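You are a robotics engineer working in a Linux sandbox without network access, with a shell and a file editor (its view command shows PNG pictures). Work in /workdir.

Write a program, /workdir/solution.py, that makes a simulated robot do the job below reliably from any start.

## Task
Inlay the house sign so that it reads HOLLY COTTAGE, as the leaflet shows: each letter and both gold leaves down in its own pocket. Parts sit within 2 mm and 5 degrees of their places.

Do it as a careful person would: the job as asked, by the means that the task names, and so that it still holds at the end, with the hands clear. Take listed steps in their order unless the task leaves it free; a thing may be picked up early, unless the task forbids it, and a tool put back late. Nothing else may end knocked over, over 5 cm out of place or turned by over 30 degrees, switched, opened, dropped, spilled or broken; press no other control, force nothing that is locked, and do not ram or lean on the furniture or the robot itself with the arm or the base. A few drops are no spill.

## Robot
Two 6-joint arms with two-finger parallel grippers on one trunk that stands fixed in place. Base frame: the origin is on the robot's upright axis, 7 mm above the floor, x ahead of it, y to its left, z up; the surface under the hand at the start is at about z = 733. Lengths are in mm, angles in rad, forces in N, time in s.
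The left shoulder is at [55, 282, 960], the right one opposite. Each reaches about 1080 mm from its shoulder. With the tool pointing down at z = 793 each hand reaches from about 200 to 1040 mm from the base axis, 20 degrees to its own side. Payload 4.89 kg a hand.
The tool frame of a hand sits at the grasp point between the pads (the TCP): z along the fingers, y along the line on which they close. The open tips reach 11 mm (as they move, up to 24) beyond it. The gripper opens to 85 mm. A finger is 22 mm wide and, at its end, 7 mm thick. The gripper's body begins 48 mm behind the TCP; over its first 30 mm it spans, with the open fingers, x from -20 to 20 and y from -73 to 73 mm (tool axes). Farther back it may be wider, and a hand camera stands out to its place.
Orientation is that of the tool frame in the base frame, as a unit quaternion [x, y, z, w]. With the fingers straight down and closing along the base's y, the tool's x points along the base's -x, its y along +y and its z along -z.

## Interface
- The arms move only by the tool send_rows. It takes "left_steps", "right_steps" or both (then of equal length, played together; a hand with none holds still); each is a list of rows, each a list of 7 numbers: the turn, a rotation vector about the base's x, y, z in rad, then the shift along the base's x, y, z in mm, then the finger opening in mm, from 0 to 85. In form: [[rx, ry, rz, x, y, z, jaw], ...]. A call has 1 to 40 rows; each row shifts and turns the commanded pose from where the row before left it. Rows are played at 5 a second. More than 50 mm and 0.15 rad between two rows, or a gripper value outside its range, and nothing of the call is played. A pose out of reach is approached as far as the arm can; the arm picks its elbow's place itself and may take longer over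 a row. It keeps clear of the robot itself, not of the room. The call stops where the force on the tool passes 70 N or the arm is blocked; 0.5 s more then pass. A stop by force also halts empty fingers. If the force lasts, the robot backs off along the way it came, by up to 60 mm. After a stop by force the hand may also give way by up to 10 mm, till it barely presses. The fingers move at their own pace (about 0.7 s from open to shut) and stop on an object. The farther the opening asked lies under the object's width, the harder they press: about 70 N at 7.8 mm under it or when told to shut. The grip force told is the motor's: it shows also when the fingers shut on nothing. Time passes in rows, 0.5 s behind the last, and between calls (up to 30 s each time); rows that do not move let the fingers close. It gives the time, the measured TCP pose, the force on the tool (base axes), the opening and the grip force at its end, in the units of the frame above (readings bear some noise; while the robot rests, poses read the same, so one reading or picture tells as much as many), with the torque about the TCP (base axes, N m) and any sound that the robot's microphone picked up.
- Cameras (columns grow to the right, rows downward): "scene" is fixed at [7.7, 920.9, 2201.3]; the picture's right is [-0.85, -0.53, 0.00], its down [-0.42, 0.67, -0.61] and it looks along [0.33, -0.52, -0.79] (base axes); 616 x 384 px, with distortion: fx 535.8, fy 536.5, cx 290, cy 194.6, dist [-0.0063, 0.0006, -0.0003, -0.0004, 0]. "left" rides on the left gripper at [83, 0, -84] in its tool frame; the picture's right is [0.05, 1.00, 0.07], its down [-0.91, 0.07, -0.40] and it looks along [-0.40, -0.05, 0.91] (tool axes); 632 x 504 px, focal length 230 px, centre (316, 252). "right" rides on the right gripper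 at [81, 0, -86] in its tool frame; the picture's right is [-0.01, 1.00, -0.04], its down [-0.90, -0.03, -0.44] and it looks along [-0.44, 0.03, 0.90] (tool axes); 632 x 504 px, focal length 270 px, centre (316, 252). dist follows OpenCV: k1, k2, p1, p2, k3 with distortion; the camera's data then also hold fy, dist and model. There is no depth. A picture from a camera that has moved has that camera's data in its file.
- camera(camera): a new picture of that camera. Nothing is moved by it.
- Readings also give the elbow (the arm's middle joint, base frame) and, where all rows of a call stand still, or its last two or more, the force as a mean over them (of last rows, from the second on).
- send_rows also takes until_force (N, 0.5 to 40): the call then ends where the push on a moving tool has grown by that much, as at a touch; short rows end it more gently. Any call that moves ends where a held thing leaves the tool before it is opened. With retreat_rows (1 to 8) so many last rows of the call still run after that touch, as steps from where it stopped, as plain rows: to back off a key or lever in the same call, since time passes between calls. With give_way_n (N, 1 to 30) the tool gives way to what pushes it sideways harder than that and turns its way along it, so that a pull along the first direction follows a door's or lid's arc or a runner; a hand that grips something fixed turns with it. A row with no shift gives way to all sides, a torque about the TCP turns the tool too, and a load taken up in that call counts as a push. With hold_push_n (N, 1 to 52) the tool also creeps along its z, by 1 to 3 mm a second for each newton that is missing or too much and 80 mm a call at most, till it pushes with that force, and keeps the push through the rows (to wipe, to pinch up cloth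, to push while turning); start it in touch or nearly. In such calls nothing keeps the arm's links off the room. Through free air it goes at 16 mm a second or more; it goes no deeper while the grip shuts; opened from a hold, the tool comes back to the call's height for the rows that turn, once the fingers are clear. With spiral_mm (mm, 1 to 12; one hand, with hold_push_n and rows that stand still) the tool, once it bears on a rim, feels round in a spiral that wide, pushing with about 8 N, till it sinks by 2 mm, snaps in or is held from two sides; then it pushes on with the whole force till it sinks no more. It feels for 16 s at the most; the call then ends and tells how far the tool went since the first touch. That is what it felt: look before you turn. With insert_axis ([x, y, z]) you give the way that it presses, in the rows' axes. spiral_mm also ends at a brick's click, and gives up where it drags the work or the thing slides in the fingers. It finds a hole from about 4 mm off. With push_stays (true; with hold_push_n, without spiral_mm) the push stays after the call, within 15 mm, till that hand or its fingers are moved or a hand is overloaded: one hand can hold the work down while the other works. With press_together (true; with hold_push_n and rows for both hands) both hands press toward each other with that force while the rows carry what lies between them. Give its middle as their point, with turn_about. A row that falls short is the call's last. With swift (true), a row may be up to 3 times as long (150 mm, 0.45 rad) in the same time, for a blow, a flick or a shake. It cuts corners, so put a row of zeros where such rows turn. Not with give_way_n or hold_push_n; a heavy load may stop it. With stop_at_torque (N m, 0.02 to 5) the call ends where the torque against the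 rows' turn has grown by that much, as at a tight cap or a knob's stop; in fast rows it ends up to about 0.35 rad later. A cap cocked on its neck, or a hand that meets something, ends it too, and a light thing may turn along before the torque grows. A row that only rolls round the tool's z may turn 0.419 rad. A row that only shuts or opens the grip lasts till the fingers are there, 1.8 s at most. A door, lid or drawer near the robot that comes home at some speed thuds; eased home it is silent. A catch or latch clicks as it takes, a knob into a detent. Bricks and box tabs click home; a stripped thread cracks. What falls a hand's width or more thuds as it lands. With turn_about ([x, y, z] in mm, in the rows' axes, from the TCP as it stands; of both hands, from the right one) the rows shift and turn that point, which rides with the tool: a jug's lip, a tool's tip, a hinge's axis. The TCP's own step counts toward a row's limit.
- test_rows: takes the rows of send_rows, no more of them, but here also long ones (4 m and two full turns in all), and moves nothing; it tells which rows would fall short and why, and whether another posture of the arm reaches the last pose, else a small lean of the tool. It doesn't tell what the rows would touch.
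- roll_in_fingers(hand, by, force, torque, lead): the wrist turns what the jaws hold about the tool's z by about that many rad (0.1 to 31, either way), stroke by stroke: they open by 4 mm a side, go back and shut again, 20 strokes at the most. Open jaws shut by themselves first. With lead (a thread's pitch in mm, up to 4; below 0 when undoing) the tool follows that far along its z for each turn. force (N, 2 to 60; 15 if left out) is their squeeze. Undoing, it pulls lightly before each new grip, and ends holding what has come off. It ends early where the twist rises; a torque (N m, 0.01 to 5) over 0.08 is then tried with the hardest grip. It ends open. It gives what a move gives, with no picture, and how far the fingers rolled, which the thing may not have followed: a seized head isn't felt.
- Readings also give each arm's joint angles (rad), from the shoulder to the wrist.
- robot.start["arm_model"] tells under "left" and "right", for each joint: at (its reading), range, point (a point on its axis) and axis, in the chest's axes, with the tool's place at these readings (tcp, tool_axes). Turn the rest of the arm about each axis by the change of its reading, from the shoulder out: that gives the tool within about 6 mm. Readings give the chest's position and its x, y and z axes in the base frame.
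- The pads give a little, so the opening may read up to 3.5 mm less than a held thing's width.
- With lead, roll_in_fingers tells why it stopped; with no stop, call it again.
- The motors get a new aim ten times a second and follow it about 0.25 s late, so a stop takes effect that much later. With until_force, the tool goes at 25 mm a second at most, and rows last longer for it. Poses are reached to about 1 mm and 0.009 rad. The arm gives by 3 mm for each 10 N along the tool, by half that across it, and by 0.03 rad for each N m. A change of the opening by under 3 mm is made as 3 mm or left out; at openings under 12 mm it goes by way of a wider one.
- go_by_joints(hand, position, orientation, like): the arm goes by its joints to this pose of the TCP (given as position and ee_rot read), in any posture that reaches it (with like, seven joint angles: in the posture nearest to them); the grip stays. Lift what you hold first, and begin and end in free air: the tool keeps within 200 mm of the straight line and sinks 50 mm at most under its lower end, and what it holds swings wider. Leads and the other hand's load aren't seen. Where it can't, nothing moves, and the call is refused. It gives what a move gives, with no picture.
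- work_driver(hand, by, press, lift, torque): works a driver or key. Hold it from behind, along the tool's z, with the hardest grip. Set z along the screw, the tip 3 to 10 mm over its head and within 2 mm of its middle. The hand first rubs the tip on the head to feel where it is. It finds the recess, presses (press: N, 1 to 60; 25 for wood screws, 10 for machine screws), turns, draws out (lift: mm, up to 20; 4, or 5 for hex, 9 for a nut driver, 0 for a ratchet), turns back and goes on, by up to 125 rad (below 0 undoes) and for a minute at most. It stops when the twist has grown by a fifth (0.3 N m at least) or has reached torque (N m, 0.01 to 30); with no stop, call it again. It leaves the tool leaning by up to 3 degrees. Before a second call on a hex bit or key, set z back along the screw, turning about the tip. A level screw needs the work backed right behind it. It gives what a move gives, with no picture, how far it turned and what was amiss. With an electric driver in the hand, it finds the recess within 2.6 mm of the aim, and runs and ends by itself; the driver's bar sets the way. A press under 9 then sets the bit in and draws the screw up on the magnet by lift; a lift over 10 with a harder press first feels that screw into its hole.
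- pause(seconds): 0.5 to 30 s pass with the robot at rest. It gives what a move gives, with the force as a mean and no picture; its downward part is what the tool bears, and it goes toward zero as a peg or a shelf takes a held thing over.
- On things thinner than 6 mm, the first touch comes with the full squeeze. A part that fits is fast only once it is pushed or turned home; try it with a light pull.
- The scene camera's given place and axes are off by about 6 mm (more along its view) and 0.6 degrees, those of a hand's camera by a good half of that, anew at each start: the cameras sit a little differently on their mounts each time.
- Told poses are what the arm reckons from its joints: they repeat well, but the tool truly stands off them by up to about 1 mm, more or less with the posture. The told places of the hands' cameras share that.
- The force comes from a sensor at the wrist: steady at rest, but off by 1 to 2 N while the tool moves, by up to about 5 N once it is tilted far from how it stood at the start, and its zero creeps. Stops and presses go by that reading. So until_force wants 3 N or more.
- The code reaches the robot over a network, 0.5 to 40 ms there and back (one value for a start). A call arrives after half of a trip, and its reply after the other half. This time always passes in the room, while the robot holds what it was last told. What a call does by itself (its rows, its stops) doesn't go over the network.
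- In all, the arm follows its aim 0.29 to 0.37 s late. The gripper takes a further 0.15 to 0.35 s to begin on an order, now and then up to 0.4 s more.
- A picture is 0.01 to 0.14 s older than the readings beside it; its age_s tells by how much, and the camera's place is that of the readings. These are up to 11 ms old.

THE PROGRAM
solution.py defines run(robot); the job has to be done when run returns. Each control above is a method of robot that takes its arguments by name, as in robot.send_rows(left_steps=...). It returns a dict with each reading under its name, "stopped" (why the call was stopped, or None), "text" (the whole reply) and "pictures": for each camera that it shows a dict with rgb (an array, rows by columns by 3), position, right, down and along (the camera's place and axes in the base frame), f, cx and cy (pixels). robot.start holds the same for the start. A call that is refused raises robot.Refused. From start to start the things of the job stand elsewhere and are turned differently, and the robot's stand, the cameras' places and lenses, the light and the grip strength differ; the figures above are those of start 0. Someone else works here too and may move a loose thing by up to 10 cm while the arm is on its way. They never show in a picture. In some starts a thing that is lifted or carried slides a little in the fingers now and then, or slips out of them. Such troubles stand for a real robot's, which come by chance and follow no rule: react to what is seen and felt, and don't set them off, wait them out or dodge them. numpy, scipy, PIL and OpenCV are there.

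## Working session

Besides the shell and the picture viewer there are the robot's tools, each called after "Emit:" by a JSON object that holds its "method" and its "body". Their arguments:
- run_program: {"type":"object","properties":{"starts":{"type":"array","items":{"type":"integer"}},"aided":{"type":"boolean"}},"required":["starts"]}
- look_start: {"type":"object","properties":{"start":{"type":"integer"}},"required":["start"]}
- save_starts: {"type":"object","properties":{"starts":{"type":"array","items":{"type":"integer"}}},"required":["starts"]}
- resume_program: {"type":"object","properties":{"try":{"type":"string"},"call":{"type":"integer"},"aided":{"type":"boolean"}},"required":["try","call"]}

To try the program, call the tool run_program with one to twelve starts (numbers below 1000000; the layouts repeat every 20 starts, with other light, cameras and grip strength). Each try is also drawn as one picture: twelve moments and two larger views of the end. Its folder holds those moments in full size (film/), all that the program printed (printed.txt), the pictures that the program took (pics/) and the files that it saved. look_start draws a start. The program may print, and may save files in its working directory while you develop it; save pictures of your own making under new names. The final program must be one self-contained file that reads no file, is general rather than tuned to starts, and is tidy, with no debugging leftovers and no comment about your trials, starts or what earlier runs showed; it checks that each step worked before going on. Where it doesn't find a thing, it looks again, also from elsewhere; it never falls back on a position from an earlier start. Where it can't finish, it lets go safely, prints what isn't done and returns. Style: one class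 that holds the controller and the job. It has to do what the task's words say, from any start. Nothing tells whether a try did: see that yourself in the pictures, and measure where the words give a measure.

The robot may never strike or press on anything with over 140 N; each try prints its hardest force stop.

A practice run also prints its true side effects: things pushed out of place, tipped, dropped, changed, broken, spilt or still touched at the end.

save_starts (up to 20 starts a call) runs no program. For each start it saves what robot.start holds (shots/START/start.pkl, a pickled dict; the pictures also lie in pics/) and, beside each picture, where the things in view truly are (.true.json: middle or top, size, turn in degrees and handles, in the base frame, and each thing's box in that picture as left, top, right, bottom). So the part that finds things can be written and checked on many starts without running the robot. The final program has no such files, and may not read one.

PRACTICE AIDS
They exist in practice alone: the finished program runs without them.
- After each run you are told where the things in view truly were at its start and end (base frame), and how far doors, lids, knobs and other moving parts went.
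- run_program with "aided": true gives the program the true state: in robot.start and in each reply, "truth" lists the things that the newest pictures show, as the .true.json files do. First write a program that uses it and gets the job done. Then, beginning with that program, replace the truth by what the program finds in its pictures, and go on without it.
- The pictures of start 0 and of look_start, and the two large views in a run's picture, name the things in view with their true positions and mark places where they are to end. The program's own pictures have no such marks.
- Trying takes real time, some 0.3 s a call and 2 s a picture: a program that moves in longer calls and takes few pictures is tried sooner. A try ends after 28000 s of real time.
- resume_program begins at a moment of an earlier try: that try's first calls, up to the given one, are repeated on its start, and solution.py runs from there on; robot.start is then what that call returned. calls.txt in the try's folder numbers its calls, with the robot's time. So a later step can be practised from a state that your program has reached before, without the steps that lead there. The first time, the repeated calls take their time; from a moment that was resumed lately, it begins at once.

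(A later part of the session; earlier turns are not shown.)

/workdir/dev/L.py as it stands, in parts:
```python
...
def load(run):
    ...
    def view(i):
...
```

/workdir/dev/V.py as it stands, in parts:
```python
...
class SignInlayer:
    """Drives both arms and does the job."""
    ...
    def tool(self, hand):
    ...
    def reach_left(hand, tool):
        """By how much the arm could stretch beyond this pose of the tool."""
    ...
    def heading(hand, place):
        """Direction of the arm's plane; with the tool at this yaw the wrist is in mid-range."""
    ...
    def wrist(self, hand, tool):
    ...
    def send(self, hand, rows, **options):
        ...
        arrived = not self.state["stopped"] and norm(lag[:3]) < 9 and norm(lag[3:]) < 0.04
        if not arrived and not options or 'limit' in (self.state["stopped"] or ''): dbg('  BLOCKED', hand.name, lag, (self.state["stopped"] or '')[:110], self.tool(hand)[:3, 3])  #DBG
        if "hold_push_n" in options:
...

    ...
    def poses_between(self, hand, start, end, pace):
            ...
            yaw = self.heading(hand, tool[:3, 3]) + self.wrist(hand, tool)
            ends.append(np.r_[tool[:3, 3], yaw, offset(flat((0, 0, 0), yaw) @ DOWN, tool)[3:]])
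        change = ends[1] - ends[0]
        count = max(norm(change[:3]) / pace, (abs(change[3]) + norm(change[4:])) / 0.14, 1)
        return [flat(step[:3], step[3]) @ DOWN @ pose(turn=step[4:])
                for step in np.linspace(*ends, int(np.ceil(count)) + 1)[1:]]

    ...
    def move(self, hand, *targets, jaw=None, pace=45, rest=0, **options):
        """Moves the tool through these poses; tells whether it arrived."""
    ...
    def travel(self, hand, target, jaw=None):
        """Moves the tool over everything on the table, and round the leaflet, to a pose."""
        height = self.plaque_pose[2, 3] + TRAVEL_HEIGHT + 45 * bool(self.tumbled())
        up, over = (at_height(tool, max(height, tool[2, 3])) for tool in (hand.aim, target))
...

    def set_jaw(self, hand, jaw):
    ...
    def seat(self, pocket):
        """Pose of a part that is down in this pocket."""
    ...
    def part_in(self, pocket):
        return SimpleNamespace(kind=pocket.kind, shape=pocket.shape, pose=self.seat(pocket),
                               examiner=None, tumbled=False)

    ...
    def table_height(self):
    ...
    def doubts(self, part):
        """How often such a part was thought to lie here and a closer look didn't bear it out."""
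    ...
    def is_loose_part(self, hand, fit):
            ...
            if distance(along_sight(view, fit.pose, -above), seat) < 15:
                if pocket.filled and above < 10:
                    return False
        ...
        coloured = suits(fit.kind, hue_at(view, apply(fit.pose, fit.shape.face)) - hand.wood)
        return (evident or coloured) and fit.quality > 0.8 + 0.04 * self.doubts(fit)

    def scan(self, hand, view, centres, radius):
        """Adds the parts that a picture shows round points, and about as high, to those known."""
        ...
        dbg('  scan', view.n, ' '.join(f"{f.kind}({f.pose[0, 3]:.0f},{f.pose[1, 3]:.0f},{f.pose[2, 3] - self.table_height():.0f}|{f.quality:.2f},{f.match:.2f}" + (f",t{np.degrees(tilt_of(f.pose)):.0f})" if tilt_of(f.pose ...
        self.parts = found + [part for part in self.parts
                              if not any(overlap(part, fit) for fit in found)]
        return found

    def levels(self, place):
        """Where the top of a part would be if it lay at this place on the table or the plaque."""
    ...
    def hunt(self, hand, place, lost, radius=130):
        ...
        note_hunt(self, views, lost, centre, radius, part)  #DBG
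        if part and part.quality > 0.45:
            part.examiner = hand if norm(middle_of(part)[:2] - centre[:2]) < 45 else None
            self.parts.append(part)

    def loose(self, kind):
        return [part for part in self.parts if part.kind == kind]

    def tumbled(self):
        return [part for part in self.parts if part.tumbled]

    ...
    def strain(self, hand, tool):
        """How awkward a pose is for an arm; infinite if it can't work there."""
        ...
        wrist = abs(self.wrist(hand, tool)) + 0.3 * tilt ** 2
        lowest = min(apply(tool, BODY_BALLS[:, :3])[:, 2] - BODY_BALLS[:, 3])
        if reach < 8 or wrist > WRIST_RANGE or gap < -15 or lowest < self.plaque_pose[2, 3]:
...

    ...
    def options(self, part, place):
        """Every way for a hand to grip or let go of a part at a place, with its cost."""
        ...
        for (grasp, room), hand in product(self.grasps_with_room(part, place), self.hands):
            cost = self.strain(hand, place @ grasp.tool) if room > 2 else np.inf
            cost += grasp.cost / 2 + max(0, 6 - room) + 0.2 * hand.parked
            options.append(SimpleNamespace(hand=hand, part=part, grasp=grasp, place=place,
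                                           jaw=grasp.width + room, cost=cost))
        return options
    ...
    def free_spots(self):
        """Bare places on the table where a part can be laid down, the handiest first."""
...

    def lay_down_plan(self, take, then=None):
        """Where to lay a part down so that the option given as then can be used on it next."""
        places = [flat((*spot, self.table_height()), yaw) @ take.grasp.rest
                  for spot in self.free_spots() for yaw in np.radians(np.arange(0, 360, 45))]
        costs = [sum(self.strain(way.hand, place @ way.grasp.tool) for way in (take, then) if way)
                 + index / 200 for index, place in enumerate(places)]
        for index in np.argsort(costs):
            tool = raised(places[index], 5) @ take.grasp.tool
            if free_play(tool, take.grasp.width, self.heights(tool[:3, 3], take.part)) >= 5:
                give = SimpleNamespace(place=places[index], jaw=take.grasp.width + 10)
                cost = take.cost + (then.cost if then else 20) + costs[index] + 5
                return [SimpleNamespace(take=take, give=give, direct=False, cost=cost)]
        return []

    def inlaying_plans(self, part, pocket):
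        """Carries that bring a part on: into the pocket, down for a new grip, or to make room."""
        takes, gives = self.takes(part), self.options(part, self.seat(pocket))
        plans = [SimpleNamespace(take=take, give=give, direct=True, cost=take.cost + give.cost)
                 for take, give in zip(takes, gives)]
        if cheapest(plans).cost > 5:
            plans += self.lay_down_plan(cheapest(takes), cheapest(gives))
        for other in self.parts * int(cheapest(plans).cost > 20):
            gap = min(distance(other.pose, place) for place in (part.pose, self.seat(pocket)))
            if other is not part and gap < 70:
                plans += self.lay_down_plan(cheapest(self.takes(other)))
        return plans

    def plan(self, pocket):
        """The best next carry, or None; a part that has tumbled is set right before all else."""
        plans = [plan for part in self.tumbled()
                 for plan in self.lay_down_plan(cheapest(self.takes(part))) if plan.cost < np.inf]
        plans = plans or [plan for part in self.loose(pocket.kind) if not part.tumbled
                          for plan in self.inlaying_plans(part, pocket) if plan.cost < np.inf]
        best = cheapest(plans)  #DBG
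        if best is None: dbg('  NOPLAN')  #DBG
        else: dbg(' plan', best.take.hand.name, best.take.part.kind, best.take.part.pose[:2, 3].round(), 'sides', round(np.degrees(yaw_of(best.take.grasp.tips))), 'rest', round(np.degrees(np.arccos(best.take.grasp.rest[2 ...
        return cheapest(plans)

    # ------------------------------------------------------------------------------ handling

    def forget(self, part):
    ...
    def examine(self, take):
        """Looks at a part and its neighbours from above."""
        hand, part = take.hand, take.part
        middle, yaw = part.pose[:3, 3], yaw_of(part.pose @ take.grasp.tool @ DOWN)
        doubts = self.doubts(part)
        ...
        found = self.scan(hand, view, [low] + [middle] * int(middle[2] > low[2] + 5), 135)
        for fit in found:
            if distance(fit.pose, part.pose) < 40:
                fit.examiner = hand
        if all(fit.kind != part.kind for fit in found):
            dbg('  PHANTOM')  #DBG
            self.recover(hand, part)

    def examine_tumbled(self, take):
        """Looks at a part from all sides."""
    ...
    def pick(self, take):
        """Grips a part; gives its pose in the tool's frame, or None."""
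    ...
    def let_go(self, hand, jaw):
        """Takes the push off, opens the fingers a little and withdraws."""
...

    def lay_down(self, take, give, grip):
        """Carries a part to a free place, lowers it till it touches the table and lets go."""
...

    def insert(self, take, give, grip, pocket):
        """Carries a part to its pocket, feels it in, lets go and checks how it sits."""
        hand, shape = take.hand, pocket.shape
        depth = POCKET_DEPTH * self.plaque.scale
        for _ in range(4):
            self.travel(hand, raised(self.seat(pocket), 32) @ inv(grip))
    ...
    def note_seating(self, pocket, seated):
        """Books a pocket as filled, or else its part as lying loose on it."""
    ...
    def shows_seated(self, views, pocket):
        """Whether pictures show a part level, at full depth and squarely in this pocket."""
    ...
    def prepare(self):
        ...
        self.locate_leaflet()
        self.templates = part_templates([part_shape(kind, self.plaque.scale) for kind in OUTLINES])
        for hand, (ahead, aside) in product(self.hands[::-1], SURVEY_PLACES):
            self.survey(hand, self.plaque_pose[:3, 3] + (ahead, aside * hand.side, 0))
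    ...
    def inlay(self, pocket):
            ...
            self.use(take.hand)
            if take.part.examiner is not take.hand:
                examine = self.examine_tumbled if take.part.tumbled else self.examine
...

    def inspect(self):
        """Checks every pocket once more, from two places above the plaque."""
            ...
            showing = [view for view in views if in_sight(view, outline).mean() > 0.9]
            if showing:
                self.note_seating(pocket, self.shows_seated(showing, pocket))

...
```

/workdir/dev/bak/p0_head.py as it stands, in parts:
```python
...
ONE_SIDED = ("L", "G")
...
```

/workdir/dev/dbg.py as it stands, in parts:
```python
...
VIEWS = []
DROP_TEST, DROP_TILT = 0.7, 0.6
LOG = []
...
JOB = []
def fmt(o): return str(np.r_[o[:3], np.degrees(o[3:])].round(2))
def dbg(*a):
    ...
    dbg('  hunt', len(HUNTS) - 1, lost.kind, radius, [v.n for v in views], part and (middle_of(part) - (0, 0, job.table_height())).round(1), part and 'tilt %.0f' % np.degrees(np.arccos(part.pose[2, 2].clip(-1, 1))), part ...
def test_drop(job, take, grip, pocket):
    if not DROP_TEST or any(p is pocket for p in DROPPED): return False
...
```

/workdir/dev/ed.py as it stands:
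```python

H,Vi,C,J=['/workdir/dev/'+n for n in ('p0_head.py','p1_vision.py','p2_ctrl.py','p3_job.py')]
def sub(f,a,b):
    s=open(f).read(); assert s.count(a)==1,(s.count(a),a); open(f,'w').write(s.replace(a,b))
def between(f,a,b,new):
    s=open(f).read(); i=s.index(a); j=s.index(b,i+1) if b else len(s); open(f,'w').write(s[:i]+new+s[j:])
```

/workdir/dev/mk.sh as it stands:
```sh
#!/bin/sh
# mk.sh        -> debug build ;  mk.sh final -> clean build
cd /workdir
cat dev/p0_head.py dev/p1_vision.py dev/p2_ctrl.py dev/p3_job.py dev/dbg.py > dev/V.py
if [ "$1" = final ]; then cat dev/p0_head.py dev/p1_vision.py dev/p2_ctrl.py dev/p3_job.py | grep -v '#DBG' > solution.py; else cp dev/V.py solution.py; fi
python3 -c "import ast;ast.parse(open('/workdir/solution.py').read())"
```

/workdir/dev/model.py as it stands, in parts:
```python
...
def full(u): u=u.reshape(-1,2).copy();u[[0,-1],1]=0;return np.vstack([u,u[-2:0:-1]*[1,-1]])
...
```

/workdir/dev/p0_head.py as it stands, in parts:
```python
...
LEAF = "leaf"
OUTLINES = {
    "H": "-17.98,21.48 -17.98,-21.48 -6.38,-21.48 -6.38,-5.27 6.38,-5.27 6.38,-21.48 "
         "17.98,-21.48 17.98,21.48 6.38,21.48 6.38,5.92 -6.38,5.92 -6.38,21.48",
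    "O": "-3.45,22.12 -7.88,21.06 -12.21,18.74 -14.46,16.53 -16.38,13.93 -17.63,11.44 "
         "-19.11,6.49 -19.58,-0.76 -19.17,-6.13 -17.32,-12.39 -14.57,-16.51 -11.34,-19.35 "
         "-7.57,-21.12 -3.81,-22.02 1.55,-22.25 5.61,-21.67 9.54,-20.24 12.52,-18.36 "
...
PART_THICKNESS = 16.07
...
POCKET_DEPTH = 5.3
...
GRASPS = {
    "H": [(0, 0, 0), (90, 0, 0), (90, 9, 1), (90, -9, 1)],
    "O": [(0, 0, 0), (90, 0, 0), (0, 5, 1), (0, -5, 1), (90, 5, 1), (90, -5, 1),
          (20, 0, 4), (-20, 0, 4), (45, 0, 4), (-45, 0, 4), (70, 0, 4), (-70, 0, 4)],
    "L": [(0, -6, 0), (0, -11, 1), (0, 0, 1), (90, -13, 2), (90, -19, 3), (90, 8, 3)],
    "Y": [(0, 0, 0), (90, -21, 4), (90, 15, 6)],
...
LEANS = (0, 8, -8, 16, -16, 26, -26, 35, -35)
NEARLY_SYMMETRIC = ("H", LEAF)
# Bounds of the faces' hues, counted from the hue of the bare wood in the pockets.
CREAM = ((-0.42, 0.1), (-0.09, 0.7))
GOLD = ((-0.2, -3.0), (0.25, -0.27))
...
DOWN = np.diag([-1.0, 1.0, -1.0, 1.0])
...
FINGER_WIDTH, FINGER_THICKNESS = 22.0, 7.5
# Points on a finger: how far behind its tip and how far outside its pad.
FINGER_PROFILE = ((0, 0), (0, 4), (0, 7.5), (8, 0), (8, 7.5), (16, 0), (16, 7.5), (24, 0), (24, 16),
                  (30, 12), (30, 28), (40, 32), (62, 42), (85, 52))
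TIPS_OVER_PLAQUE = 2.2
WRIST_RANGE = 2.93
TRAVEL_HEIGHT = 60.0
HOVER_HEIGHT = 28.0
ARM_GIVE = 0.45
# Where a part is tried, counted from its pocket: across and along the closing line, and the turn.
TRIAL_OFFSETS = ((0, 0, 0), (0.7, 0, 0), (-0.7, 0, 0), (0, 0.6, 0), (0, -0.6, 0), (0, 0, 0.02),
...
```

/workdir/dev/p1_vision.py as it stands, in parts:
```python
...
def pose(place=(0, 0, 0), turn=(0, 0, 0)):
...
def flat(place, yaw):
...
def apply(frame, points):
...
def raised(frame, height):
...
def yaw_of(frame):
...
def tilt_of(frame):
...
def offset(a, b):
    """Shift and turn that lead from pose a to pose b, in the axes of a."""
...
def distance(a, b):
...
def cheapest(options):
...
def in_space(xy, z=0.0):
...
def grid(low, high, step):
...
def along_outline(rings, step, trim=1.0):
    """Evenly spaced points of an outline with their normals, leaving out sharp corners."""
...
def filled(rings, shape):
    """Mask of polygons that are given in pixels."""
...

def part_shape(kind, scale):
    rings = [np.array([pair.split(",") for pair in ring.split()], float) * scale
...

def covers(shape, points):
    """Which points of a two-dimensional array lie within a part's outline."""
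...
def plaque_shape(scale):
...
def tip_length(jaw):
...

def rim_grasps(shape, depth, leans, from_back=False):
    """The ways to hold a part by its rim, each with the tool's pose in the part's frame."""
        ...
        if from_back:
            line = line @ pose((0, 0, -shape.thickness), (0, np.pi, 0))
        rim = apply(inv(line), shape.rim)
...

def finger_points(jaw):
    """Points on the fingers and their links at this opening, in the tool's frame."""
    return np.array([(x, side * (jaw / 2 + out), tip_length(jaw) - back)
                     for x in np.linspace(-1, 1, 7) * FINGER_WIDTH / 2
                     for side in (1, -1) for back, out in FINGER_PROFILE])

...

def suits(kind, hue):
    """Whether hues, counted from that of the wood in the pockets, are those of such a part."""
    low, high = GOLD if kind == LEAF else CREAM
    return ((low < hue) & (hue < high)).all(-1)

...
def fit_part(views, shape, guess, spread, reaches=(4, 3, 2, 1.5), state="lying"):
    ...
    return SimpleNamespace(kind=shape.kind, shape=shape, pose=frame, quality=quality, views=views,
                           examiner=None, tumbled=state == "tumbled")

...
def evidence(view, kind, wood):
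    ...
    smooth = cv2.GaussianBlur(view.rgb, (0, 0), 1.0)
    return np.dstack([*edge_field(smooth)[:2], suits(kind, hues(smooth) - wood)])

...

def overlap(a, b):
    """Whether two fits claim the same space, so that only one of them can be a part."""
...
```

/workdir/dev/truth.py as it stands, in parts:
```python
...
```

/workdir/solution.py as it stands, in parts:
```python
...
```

```bash
cd /workdir/dev && ls ../runs/013_start1/ && python3 - <<'EOF'
from L import *
R=load('013_start1'); st=start(1); J=SignInlayer(SimpleNamespace(start=st)); h=J.hands[0]
for i in (199,200,201,202):
    v=R.view(i); print(i,v.hand,v.t,v.tool[:3,3],'wrist',J.wrist(h,v.tool),'tilt',tilt_of(v.tool),v.tool[:3,2],'head',J.heading(h,v.tool[:3,3]),'reach',J.reach_left(h,v.tool))
print(st['arm_model']['left']['range'],st['arm_model']['right']['range'])
EOF
sed -n 702,710p ../runs/013_start1/calls.txt; cat ../runs/013_start1/pics/$(ls ../runs/013_start1/pics | grep json | sort -n | sed -n 205p) | head -c 600
```

```text
calls.txt
film
film.png
log.pkl
log.txt
pics
printed.txt
solution.py
199 left 1754.0 [818.1  196.58 840.1 ] wrist 0.31580534329976206 tilt 0.0033702646617356064 [-0.  0. -1.] head -0.11689233934178553 reach 121.5303268258424
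200 left 1757.3 [765.53 191.18 794.91] wrist 0.32295450100863166 tilt 0.00790769179771522 [-0.   -0.01 -1.  ] head -0.13268571294540585 reach 178.49856379664573
201 left 1774.2 [ 753.97 -120.41  866.5 ] wrist 1.2938077354562232 tilt 0.3134301811271199 [-0.27 -0.15 -0.95] head -0.5093690212076891 reach -4.701052999141666
202 left 1779.7 [755.28 -76.36 869.03] wrist 1.9386997601899552 tilt 0.003434593656055241 [ 0.  0. -1.] head -0.463180853564079 reach 52.791400687098076
[[-2.96706, 2.96706], [-1.65806, 1.95477], [0.0, 0.0], [0.03491, 2.86234], [-1.15192, 4.76475], [-2.96706, 2.96706], [-3.05433, 3.05433]] [[-2.96706, 2.96706], [-1.65806, 1.95477], [0.0, 0.0], [0.03491, 2.86234], [-1.15192, 4.76475], [-2.96706, 2.96706], [-3.05433, 3.05433]]
702 1759.0 s send_rows
703 1760.9 s send_rows
704 1762.8 s send_rows
705 1767.7 s send_rows
706 1769.6 s send_rows
707 1770.5 s send_rows
708 1774.2 s send_rows
709 1774.2 s camera
710 1779.7 s send_rows
{"position": [726.0, -164.1, 966.1], "right": [-0.7138, 0.6998, 0.0268], "down": [0.6998, 0.7112, 0.0675], "along": [0.0282, 0.067, -0.9974], "f": 266.6, "cx": 316.0, "cy": 252.0, "age_s": 0.096}
```

```bash
cd /workdir/dev && cat > e7.py <<'EOF'
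from ed import *
import re
# ---- head
between(H,'# Points on a finger','TIPS_OVER_PLAQUE','''# Points on a finger: how far behind its tip and how far outside its pad.
FINGER_PROFILE = ((0, 4), *product(range(0, 25, 4), (0, FINGER_THICKNESS)), (24, 16), (30, 12),
                  (30, 28), (40, 32), (62, 42), (85, 52))
''')
sub(H,'NEARLY_SYMMETRIC = ("H", LEAF)\n','NEARLY_SYMMETRIC = ("H", LEAF)\nONE_SIDED = ("L", "G")\n')
sub(H,'HOVER_HEIGHT = 28.0\n','HOVER_HEIGHT = 28.0\nTIPPING_TILT = 0.66\n')
# ---- vision
between(Vi,'def part_shape(','def covers','''def part_shape(kind, scale, mirrored=False):
    rings = [np.array([pair.split(",") for pair in ring.split()], float) * scale
             for ring in OUTLINES[kind].split("|")]
    if mirrored:
        rings = [ring[::-1] * (-1, 1) for ring in rings]
    points, normals = along_outline(rings, 1.0)
    solid = filled([(ring + 30) * 2 for ring in rings], (121, 121))
    face, area = (grid((-30, -30), (30, 30), 1.5)[mask[::3, ::3] > 0]
                  for mask in (cv2.erode(solid, np.ones((11, 11))), solid))
    thickness = PART_THICKNESS * scale
    body = np.vstack([in_space(area, z) for z in np.linspace(0, -thickness, 9)])
    return SimpleNamespace(kind=kind, scale=scale, mirrored=mirrored, thickness=thickness,
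                           rings=rings, solid=solid, points=points, normals=normals, body=body,
                           rim=along_outline(rings[:1], 0.5, 0)[0], face=in_space(face))


def back_of(shape):
    """The frame of a part's back in the frame of its face."""
    return pose((0, 0, -shape.thickness), (0, np.pi, 0))


''')
sub(Vi,'line = line @ pose((0, 0, -shape.thickness), (0, np.pi, 0))','line = line @ back_of(shape)')
between(Vi,'def rim_grasps(','def finger_points','''def rim_grasps(shape, depth, leans, surcharge=0, from_back=False, tilt=0):
    """The ways to hold a part by its rim, each with the tool's pose in the part's frame."""
    grasps = []
    for degrees, shift, cost in GRASPS[shape.kind]:
        line = flat((0, 0, 0), np.radians(degrees)) @ pose((shift * shape.scale, 0, 0))
        if from_back:
            line = line @ back_of(shape)
        rim = apply(inv(line), shape.rim)
        between = rim[abs(rim[:, 0]) < FINGER_WIDTH / 2, 1]
        width = np.ptp(between)
        tips = line @ pose((0, between.min() + width / 2, -depth))
        for lean in np.radians(leans):
            corner = FINGER_WIDTH / 2 * np.sin(lean)
            stance = pose((-corner, 0, abs(corner)), (0, lean, 0))
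            grasps += both_ways(shape, tips, stance, width, cost + surcharge + 18 * abs(lean), tilt)
    return grasps


def face_grasps(shape):
    """The ways to hold a part by its two faces, from where it can be tipped over face up."""
    grasps = []
    for angle in np.radians(np.arange(0, 360, 7.5)):
        line = flat((0, 0, -shape.thickness / 2), angle) @ pose(turn=(np.pi / 2, 0, 0))
        across, _, up = apply(inv(line), shape.body).T
        level = max(up.max() - 14, up.min() + 17)
        shifts = np.arange(-20, 21)
        share = (abs(across[up > level, None] - shifts) < FINGER_WIDTH / 2 - 2).sum(0) / len(up)
        best = np.argmax(share - 0.001 * abs(shifts - across.mean()))
        # A part that is set down on one corner sags out of the fingers as they open.
        sag = abs(up[across > across.mean()].min() - up[across < across.mean()].min())
        grasps += both_ways(shape, line @ pose((shifts[best], 0, level)), np.eye(4),
                            shape.thickness, 4 + 2 * sag + 1 / (share[best] + 0.01), TIPPING_TILT)
    return grasps


def inlaying_grasps(shape):
    """Grasps that leave the lower part free to go into the pocket."""
    return rim_grasps(shape, shape.thickness - POCKET_DEPTH * shape.scale - TIPS_OVER_PLAQUE, LEANS)


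def righting_grasps(shape):
    """Grasps for a part in any attitude: a part on its face is first stood on its edge."""
    half, deep = shape.thickness / 2, shape.thickness - 3.5
    return (rim_grasps(shape, half, LEANS) + rim_grasps(shape, 3.5, [0], 16) + face_grasps(shape)
            + rim_grasps(shape, deep, (55, -55), 3, from_back=True, tilt=np.pi / 2)
            + rim_grasps(shape, half, (0, 25, -25), 55, from_back=True, tilt=np.pi))


def slid_out(tool):
    """Where a hand that lies on its side goes to let a part tip over off its lower finger."""
    return pose(in_space(-44 * abs(tool[2, 1]) * tool[:2, 2])) @ tool


''')
sub(Vi,'''    return np.array([(x, side * (jaw / 2 + out), tip_length(jaw) - back)
                     for x in np.linspace(-1, 1, 7) * FINGER_WIDTH / 2
                     for side in (1, -1) for back, out in FINGER_PROFILE])''','''    back, out = np.transpose(FINGER_PROFILE)
    return np.vstack([np.c_[np.full(len(out), x), side * (jaw / 2 + out), tip_length(jaw) - back]
                      for x in np.linspace(-1, 1, 7) * (FINGER_WIDTH / 2 + 1.5) for side in (1, -1)])''')
sub(Vi,'''def suits(kind, hue):''','''def suits(kind, hue, gloss=0.0):''')
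sub(Vi,'''    return ((low < hue) & (hue < high)).all(-1)''','''    return ((low < hue) & (hue - (0, gloss) < high)).all(-1)''')
sub(Vi,'suits(kind, hues(smooth) - wood)]','suits(kind, hues(smooth) - wood, gloss=0.5)]')
sub(Vi,'''examiner=None, tumbled=state == "tumbled")''','''examiner=None, awkward=state == "tumbled")''')
sub(Vi,'''def overlap(a, b):''','''def way_out(part, heights):
    """The level direction that leads a part away from what stands round it."""
    around = grid((-50, -50), (50, 50), 2)
    middle = middle_of(part)
    bottom = apply(part.pose, part.shape.body)[:, 2].min()
    blocked = (heights(middle[:2] + around) > bottom + 4) & (norm(around, axis=-1) < 50)
    way = -around[blocked].sum(0) - middle[:2] / 10
    return in_space(way / norm(way))


def overlap(a, b):''')
# ---- controller
for f in (C,J):
    s=open(f).read()
    s=s.replace('.tumbled()','.awkward()').replace('def tumbled(','def awkward(').replace('part.tumbled','part.awkward').replace('tumbled=False','awkward=False').replace('examine_tumbled','examine_awkward')
    open(f,'w').write(s)
sub(C,'''            ends.append(np.r_[tool[:3, 3], yaw, offset(flat((0, 0, 0), yaw) @ DOWN, tool)[3:]])
''','''            upright = flat((0, 0, 0), yaw) @ DOWN
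            ends.append(np.r_[tool[:3, 3], yaw, apply(upright, offset(upright, tool)[3:])])
''')
sub(C,'[flat(step[:3], step[3]) @ DOWN @ pose(turn=step[4:])','[pose(step[:3], step[4:]) @ flat((0, 0, 0), step[3]) @ DOWN')
sub(C,'''                if pocket.filled and above < 10:''','''                if pocket.filled and (above < 10 or fit.quality < 0.9):''')
sub(C,'''        return (evident or coloured) and fit.quality > 0.8 + 0.04 * self.doubts(fit)''','''        credit = fit.quality + 0.2 * fit.match - 0.03 * self.doubts(fit)
        return (evident or coloured) and credit > 0.965''')
sub(C,'''        self.parts = found + [part for part in self.parts
''','''        for fit in found:
            if fit.shape.mirrored:
                dbg('  MIRRORED', fit.kind)  #DBG
                fit.pose, fit.awkward = fit.pose @ back_of(fit.shape), True
                fit.shape = part_shape(fit.kind, self.plaque.scale)
        self.parts = found + [part for part in self.parts
''')
between(C,'''        if part and part.quality > 0.45:''','    def loose(','''        if part is None or part.quality < 0.25:
            return
        if part.quality > 0.48 and norm(middle_of(part)[:2] - centre[:2]) < 45:
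            part.examiner = hand
            self.parts.append(part)
        elif radius > 45:
            self.hunt(hand, middle_of(part), lost, 45)

''')
sub(C,"(self.state[\"stopped\"] or '')[:110], self.tool(hand)[:3, 3])","(self.state[\"stopped\"] or self.state['text'])[:160].replace('\\n', ' '), self.tool(hand)[:3, 3])")
# ---- job
sub(J,'''        self.templates = part_templates([part_shape(kind, self.plaque.scale) for kind in OUTLINES])
''','''        scale = self.plaque.scale
        self.templates = part_templates([part_shape(kind, scale) for kind in OUTLINES]
                                        + [part_shape(kind, scale, True) for kind in ONE_SIDED])
''')
between(J,'    def lay_down_plan','    # ------------------------------------------------------------------------------ handling','''    def lay_down_plan(self, take, then=None):
        """Where to lay a part down so that the option given as then can be used on it next."""
        places = [flat((*spot, self.table_height()), yaw) @ take.grasp.rest
                  for spot in self.free_spots() for yaw in np.radians(np.arange(0, 360, 45))]
        costs = [sum(self.strain(way.hand, place @ way.grasp.tool) for way in (take, then) if way)
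                 + index / 200 for index, place in enumerate(places)]
        for index in np.argsort(costs):
            tool = slid_out(raised(places[index], 4) @ take.grasp.tool)
            if free_play(tool, take.grasp.width, self.heights(tool[:3, 3], take.part)) >= 3:
                give = SimpleNamespace(place=places[index], jaw=take.grasp.width + 5)
                cost = take.cost + (then.cost if then else 20) + costs[index] + 5
                return [SimpleNamespace(take=take, give=give, action=self.lay_down, cost=cost)]
        return []

    def drag_plan(self, part):
        """Where to press on a hemmed-in part with the shut fingers to draw it into the open."""
        heights, body = self.heights(part.pose[:3, 3], part), apply(part.pose, part.shape.body)
        top = body[body[:, 2] > body[:, 2].max() - 1.5]
        tools = [flat(point + (0, 0, tip_length(0)), yaw) @ DOWN
                 for point in top[::1 + len(top) // 30] for yaw in np.radians(np.arange(0, 360, 30))]
        take = cheapest(
            SimpleNamespace(hand=hand, part=part, tool=tool, cost=self.strain(hand, tool)
                            + distance(tool, pose(body.mean(0))) / 3 - (part.examiner is hand))
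            for tool in tools if free_play(raised(tool, -1), 0, heights) > 1 for hand in self.hands)
        if take is None:
            return []
        return [SimpleNamespace(take=take, way=way_out(part, heights), action=self.drag,
                                cost=take.cost + 45)]

    def righting_plans(self, part):
        """Carries that take an awkward part to a free place, or else a drag."""
        take = cheapest(self.takes(part))
        return self.lay_down_plan(take) if take.cost < 45 else self.drag_plan(part)

    def inlaying_plans(self, part, pocket):
        """Steps that bring a part on: into the pocket, down for a new grip, or to make room."""
        takes, gives = self.takes(part), self.options(part, self.seat(pocket))
        plans = [SimpleNamespace(take=take, give=give, pocket=pocket, action=self.insert,
                                 cost=take.cost + give.cost) for take, give in zip(takes, gives)]
        if cheapest(plans).cost > 5:
            plans += self.lay_down_plan(cheapest(takes), cheapest(gives))
        for other in self.parts * int(cheapest(plans).cost > 20):
            gap = min(distance(other.pose, place) for place in (part.pose, self.seat(pocket)))
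            if other is not part and gap < 70:
                plans += self.lay_down_plan(cheapest(self.takes(other)))
        if cheapest(takes).cost > 20:
            plans += self.drag_plan(part)
        return plans

    def plan(self, pocket):
        """The best next step, or None; an awkward part is set right before all else."""
        plans = [plan for part in self.awkward()
                 for plan in self.righting_plans(part) if plan.cost < np.inf]
        plans = plans or [plan for part in self.loose(pocket.kind) if not part.awkward
                          for plan in self.inlaying_plans(part, pocket) if plan.cost < np.inf]
        note_plan(cheapest(plans))  #DBG
        return cheapest(plans)

''')
sub(J,'''            if distance(fit.pose, part.pose) < 40:
''','''            if distance(fit.pose, part.pose) < 40 and not fit.awkward:
''')
between(J,'    def lay_down(self','        lowest = ','''    def drag(self, plan):
        """Presses lightly on a part with the shut fingers and draws it aside."""
        hand, part, tool = plan.take.hand, plan.take.part, plan.take.tool
        part.examiner = None
        self.setbacks.append((hand, tool))
        if not self.travel(hand, raised(tool, 12), jaw=0):
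            return
        self.move(hand, raised(tool, -6), pace=2, until_force=4)
        dbg('  DRAG', fmt(offset(tool, self.tool(hand))), (self.state['stopped'] or '')[:40], plan.way)  #DBG
        if self.state["stopped"] and abs(self.tool(hand) - tool)[2, 3] < 4:
            pressed = raised(hand.aim, -1.5)
            self.move(hand, pressed, pose(25 * plan.way) @ pressed, pace=4)
            dbg('  dragged', self.state[hand.name + '_ft_force'])  #DBG
            part.pose = pose(25 * plan.way) @ part.pose
        self.move(hand, raised(hand.aim, 40))

    def lay_down(self, plan):
        """Carries a part to a free place, lowers it till it touches the table and lets go."""
        hand, part, give = plan.take.hand, plan.take.part, plan.give
        grip = self.pick(plan.take)
        if grip is None:
            return
''')
sub(J,'''        self.parts.append(part)
        self.let_go(hand, give.jaw)
''','''        self.parts.append(part)
        if abs(hand.aim[2, 1]) > 0.5:
            self.move(hand, raised(hand.aim, 2.5))
            self.set_jaw(hand, give.jaw)
            self.move(hand, slid_out(hand.aim), pace=4)
        self.let_go(hand, give.jaw)
''')
sub(J,'''    def insert(self, take, give, grip, pocket):
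        """Carries a part to its pocket, feels it in, lets go and checks how it sits."""
        hand, shape = take.hand, pocket.shape
        depth = POCKET_DEPTH * self.plaque.scale
''','''    def insert(self, plan):
        """Carries a part to its pocket, feels it in, lets go and checks how it sits."""
        take, give, pocket = plan.take, plan.give, plan.pocket
        hand, shape = take.hand, pocket.shape
        depth = POCKET_DEPTH * self.plaque.scale
        grip = self.pick(take)
        if grip is None:
            return
        if test_drop(self, take, grip, pocket): return  #DBG
''')
between(J,'''            if take.part.examiner is not take.hand:''','    def inspect','''            if take.part.examiner is take.hand:
                plan.action(plan)
            elif take.part.awkward:
                self.examine_awkward(take)
            else:
                self.examine(take)

''')
sub(J,'''        middle, yaw = part.pose[:3, 3], yaw_of(part.pose @ take.grasp.tool @ DOWN)''','''        middle, yaw = part.pose[:3, 3], yaw_of(take.tool @ DOWN)''')
sub(J,'''            cost = self.strain(hand, place @ grasp.tool) if room > 2 else np.inf
            cost += grasp.cost / 2 + max(0, 6 - room) + 0.2 * hand.parked
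            options.append(SimpleNamespace(hand=hand, part=part, grasp=grasp, place=place,
''','''            tool = place @ grasp.tool
            cost = self.strain(hand, tool) if room > 2 else np.inf
            cost += grasp.cost / 2 + max(0, 6 - room) + 0.2 * hand.parked
            options.append(SimpleNamespace(hand=hand, part=part, grasp=grasp, tool=tool,
''')
sub(J,'''            if showing:
                self.note_seating(pocket, self.shows_seated(showing, pocket))''','''            if showing and self.shows_seated(showing, pocket) != pocket.filled:
                self.note_seating(pocket, not pocket.filled)''')
s=open('/workdir/dev/dbg.py').read()
s=s.replace('def test_drop(','''def note_plan(best):
    if best is None: return dbg('  NOPLAN')
    t = best.take; g = getattr(t, 'grasp', None)
    dbg(' plan', t.hand.name, t.part.kind, t.part.pose[:2, 3].round(), best.action.__name__, best.cost, 'tilt', round(np.degrees(tilt_of(t.tool))), *(['rest', round(np.degrees(np.arccos(g.rest[2, 2].clip(-1, 1)))), 'room', round(t.jaw - g.width), 'g', round(g.cost, 1)] if g else []))
def test_drop(''').replace('DROP_TEST, DROP_TILT = 0.7, 0.6','DROP_TEST, DROP_TILT = 0.8, 0.65')
open('/workdir/dev/dbg.py','w').write(s)
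EOF
python3 e7.py && cd .. && sh dev/mk.sh && grep -n "tumbled" solution.py | cut -c1-140 && cat > dev/t_plan.py <<'EOF'
from L import *
import time
R=load('013_start1'); J=SignInlayer(SimpleNamespace(start=start(1))); JOB[:]=[J]
J.plaque=plaque_shape(R.scale); J.plaque_pose=R.plaque_pose; J.leaflet=SimpleNamespace(**R.leaflet); J.bare=np.unpackbits(R.bare)[:J.bare.size].reshape(J.bare.shape)>0
for p,f in zip(J.plaque.pockets,R.views[281]['filled']): p.filled=f
for h in J.hands: h.wood=R.wood[h.name]; h.table=R.table[h.name]
J.templates=part_templates([part_shape(k,R.scale) for k in OUTLINES]+[part_shape(k,R.scale,True) for k in ONE_SIDED])
for i,pk in ((180,8),(178,3),(34,3),(28,3)):
    v=R.view(i); J.parts=[]; t=time.time()
    for p,f in zip(J.plaque.pockets,v.filled): p.filled=f
    J.scan(J.hands[v.hand=='right'],(setattr(v,'n',i),v)[1],J.levels(v.pose[:3,3]),135); t1=time.time()
    J.plan(J.plaque.pockets[pk]); dbg('time',t1-t,time.time()-t1)
J.parts=[SimpleNamespace(kind='leaf',shape=part_shape('leaf',R.scale),pose=R.hunts[16]['best'][0],awkward=True,examiner=None)]
p=J.plan(J.plaque.pockets[13]); print(getattr(p,'way',None))
print('\n'.join(LOG))
EOF
cd dev && python3 t_plan.py
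```

```text
639:    """Points and directions of the edges to go by for a part that is lying, held or tumbled."""
641:    if state == "tumbled":
667:                            swell=1e-3 if state == "tumbled" else 0.15)
672:                           examiner=None, awkward=state == "tumbled")
835:def find_tumbled(views, lost, centre, radius, wood, heights):
842:            fit = fit_part(views, shape, guess, COCKED, (5, 4, 3, 2, 1.5), "tumbled")
1378:        part = find_tumbled(views, lost, centre, radius, hand.wood, self.heights(centre))
[0.26 0.97 0.  ]
    0   scan 180 L(475,10,14|0.98,0.76)
    0   MIRRORED L
    0   NOPLAN
    0 time 0.45 0.20
    0   scan 178 L(475,10,14|0.99,0.85)
    0   MIRRORED L
    0   NOPLAN
    0 time 0.44 0.20
    0   scan 34 L(699,-71,35|0.98,0.80)
    0   MIRRORED L
    0   NOPLAN
    0 time 1.20 0.20
    0   scan 28 L(697,-71,37|0.99,0.75)
    0   MIRRORED L
    0   NOPLAN
    0 time 1.13 0.20
    0  plan left leaf [831.  50.] drag 45.25 tilt 0
```

```bash
cd /workdir/dev && cat >> t_plan.py <<'EOF'
LOG.clear()
v=R.view(178); v.n=178; J.parts=[]; J.scan(J.hands[1],v,J.levels(v.pose[:3,3]),185)
part=J.awkward()[0]; T=sorted(J.takes(part),key=lambda t:t.cost)
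for t in T[:4]:
    print(t.cost,t.grasp.cost,np.degrees(tilt_of(t.tool)),t.jaw-t.grasp.width)
    pl=flat((500,0,J.table_height()),0)@t.grasp.rest; tool=pl@t.grasp.tool
    print('  rest',pl[:3,2],tool[:3,2],tool[:3,1],tool[2,3]-J.table_height(),J.strain(t.hand,tool),(apply(tool,finger_points(t.grasp.width+6))[:,2]-J.table_height()).min(),free_play(slid_out(raised(tool,4)),t.grasp.width,J.heights(tool[:3,3],part)))
print(len(J.free_spots()))
J.forget(part); p=J.plan(J.plaque.pockets[8]); print(getattr(p,'way',None)); print('\n'.join(LOG))
EOF
python3 t_plan.py | tail -14
```

```text
    0  plan left leaf [831.  50.] drag 45.25 tilt 0
18.003887588571484 20.278759594743864 54.63988462179369 14.0
  rest [ 1.  0. -0.] [ 0.57  0.   -0.82] [0. 1. 0.] 28.754907510873068 inf 3.333475737310323 14
18.041094176841426 20.278759594743864 54.63988462179369 14.0
  rest [ 1.  0. -0.] [ 0.57  0.   -0.82] [0. 1. 0.] 28.754907510873068 inf 3.333475737310323 14
18.49925783908696 21.278759594743864 54.63988462179369 14.0
  rest [ 1.  0. -0.] [ 0.57  0.   -0.82] [0. 1. 0.] 33.20457657575969 2.29673028920828 7.783144802196944 14
18.50937138801699 21.278759594743864 54.63988462179369 14.0
  rest [ 1.  0. -0.] [ 0.57  0.   -0.82] [0. 1. 0.] 23.415304633008986 inf -2.006127140553758 14
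20
[-0.18  0.98  0.  ]
    0   scan 178 L(475,10,14|0.99,0.84) T(591,43,17|0.98,0.80)
    0   MIRRORED L
    0  plan right T [591.  43.] drag 45.77 tilt 0
```

```bash
cd /workdir/dev && python3 - <<'EOF'
from ed import *
sub(Vi,'from_back=True, tilt=np.pi / 2)','from_back=True, tilt=1.68)')
sub(J,'''        take = cheapest(self.takes(part))
        return self.lay_down_plan(take) if take.cost < 45 else self.drag_plan(part)
''','''        takes = sorted(self.takes(part), key=lambda take: take.cost)[:6]
        plans = [plan for take in takes if take.cost < 40 for plan in self.lay_down_plan(take)]
        return plans or self.drag_plan(part)
''')
sub(J,'''        for index in np.argsort(costs):
''','''        for index in np.argsort(costs)[:np.isfinite(costs).sum()]:
''')
EOF
cd .. && sh dev/mk.sh && cd dev && python3 t_plan.py | grep "plan\|PLAN\|time"
```

```text
    0  plan right L [475.  10.] lay_down 43.73 tilt 55 rest 96 room 14 g 20.30
    0 time 0.46 0.32
    0  plan right L [475.  10.] lay_down 43.65 tilt 55 rest 96 room 14 g 20.30
    0 time 0.45 0.31
    0  plan right L [699. -71.] lay_down 42.98 tilt 54 rest 96 room 14 g 20.30
    0 time 1.17 0.30
    0  plan right L [697. -71.] lay_down 43.32 tilt 55 rest 96 room 14 g 20.30
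    0 time 1.13 0.75
    0  plan left leaf [831.  50.] drag 45.25 tilt 0
    0  plan right T [591.  43.] drag 45.77 tilt 0
```

```bash
cd /workdir && python3 - <<'EOF'
import re,glob
for f in sorted(glob.glob('runs/01[23]_*/log.txt')):
    L=open(f).read().split('\n'); blk=[]; kind=None
    def flush():
        t=[l for l in blk if ' touch' in l]
        if len(t)>1:
            print(f[5:16],kind,len(t),'touches'); 
            for l in [l for l in blk if 'held' in l or 'SLID' in l or 'probe' in l][:3]+[l for l in blk if ' touch' in l or ' push' in l][:2]+t[-1:]: print('   ',l[:100])
    for l in L:
        if ' grip ' in l: flush(); blk=[]
        if '==' in l: flush(); blk=[]; kind=l.split()[-1]
        blk.append(l)
    flush()
EOF
```

```text
012_start21 T 3 touches
      312   held 44 [-0.23 -0.89  0.   -0.    0.   -0.4 ] 0.81 38.10
      319   touch [-0.26  0.3   5.19] 0 0 0
      321   push [0.53 0.71 4.78] [-2.6, -0.5, 9.2]
      332   touch [-0.34 -0.3   4.49] -0.70 0 0
012_start24 O 2 touches
      167   held 25 [ 0.73  0.08  0.    0.   -0.   -0.09] 0.79 38.40
      175   touch [-0.52 -0.17  4.52] 0 0 0
      178   push [-0.44  0.02  4.42] [-1.7, 0.1, 9.0]
      184   touch [ 0.73  0.2  -0.18] 0.70 0 0
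012_start24 L 2 touches
      205   held 29 [ 0.65 -0.09 -0.    0.    0.02  0.35] 0.79 37.20
      213   touch [-0.67  0.38  4.47] 0 0 0
      215   push [-0.61  0.47  4.36] [-1.1, 0.1, 7.7]
      222   touch [0.19 0.67 3.77] 0.70 0 0
012_start24 T 2 touches
      376   held 49 [ 0.62 -0.64  0.    0.    0.01  0.21] 0.83 37.20
      384   touch [-1.    0.48  4.43] 0 0 0
      386   push [-0.73  1.03  4.53] [0.8, 0.3, 7.3]
      392   touch [ 0.33 -0.44  3.83] 0.70 0 0
012_start24 T 3 touches
      422   held 53 [ 0.44 -0.41  0.   -0.   -0.01  0.14] 0.70 37.20
      430   touch [ 0.01 -0.13  4.92] 0 0 0
      433   push [ 0.02 -0.18  4.72] [-3.7, -2.5, 10.4]
      445   touch [-1.35 -0.48  4.72] -0.70 0 0
012_start28 G 13 touches
      458   held 59 [-0.16  0.19  0.   -0.   -0.01 -0.7 ] 0.78 40.30
      466   touch [0.17 0.22 3.5 ] 0 0 0
      468   push [0.64 0.3  3.1 ] [-1.1, -0.7, 8.9]
      561   touch [-1.15 -0.11  2.9 ] -1.40 0 0
012_start28 leaf 3 touches
      719   held 76 [ 0.32  0.11 -0.   -0.   -0.    0.35] 0.77 24.90
      727   touch [-0.05 -0.66  5.54] 0 0 0
      729   push [ 0.1  -0.67  5.44] [-2.0, -0.2, 9.5]
      741   touch [-0.85  0.12  0.74] -0.70 0 0
013_start1/ H 3 touches
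      107   held 16 [-0.85  0.15 -0.   -0.    0.02  0.31] 0.84 38.20
      115   touch [ 0.46 -0.93  5.1 ] 0 0 0
      117   push [ 0.44 -1.02  5.1 ] [-1.9, 1.5, 9.2]
      132   touch [-0.99  0.15  0.3 ] -0.70 0 0
013_start39 G 3 touches
     2139   held 247 [ 0.09 -0.12 -0.    0.   -0.01  0.53] 0.80 44.40
     2147   touch [0.9  0.16 5.11] 0 0 0
     2149   push [ 1.15 -0.01  5.01] [-3.7, -0.4, 9.4]
     2164   touch [-0.36 -0.37 -0.29] -0.70 0 0
```

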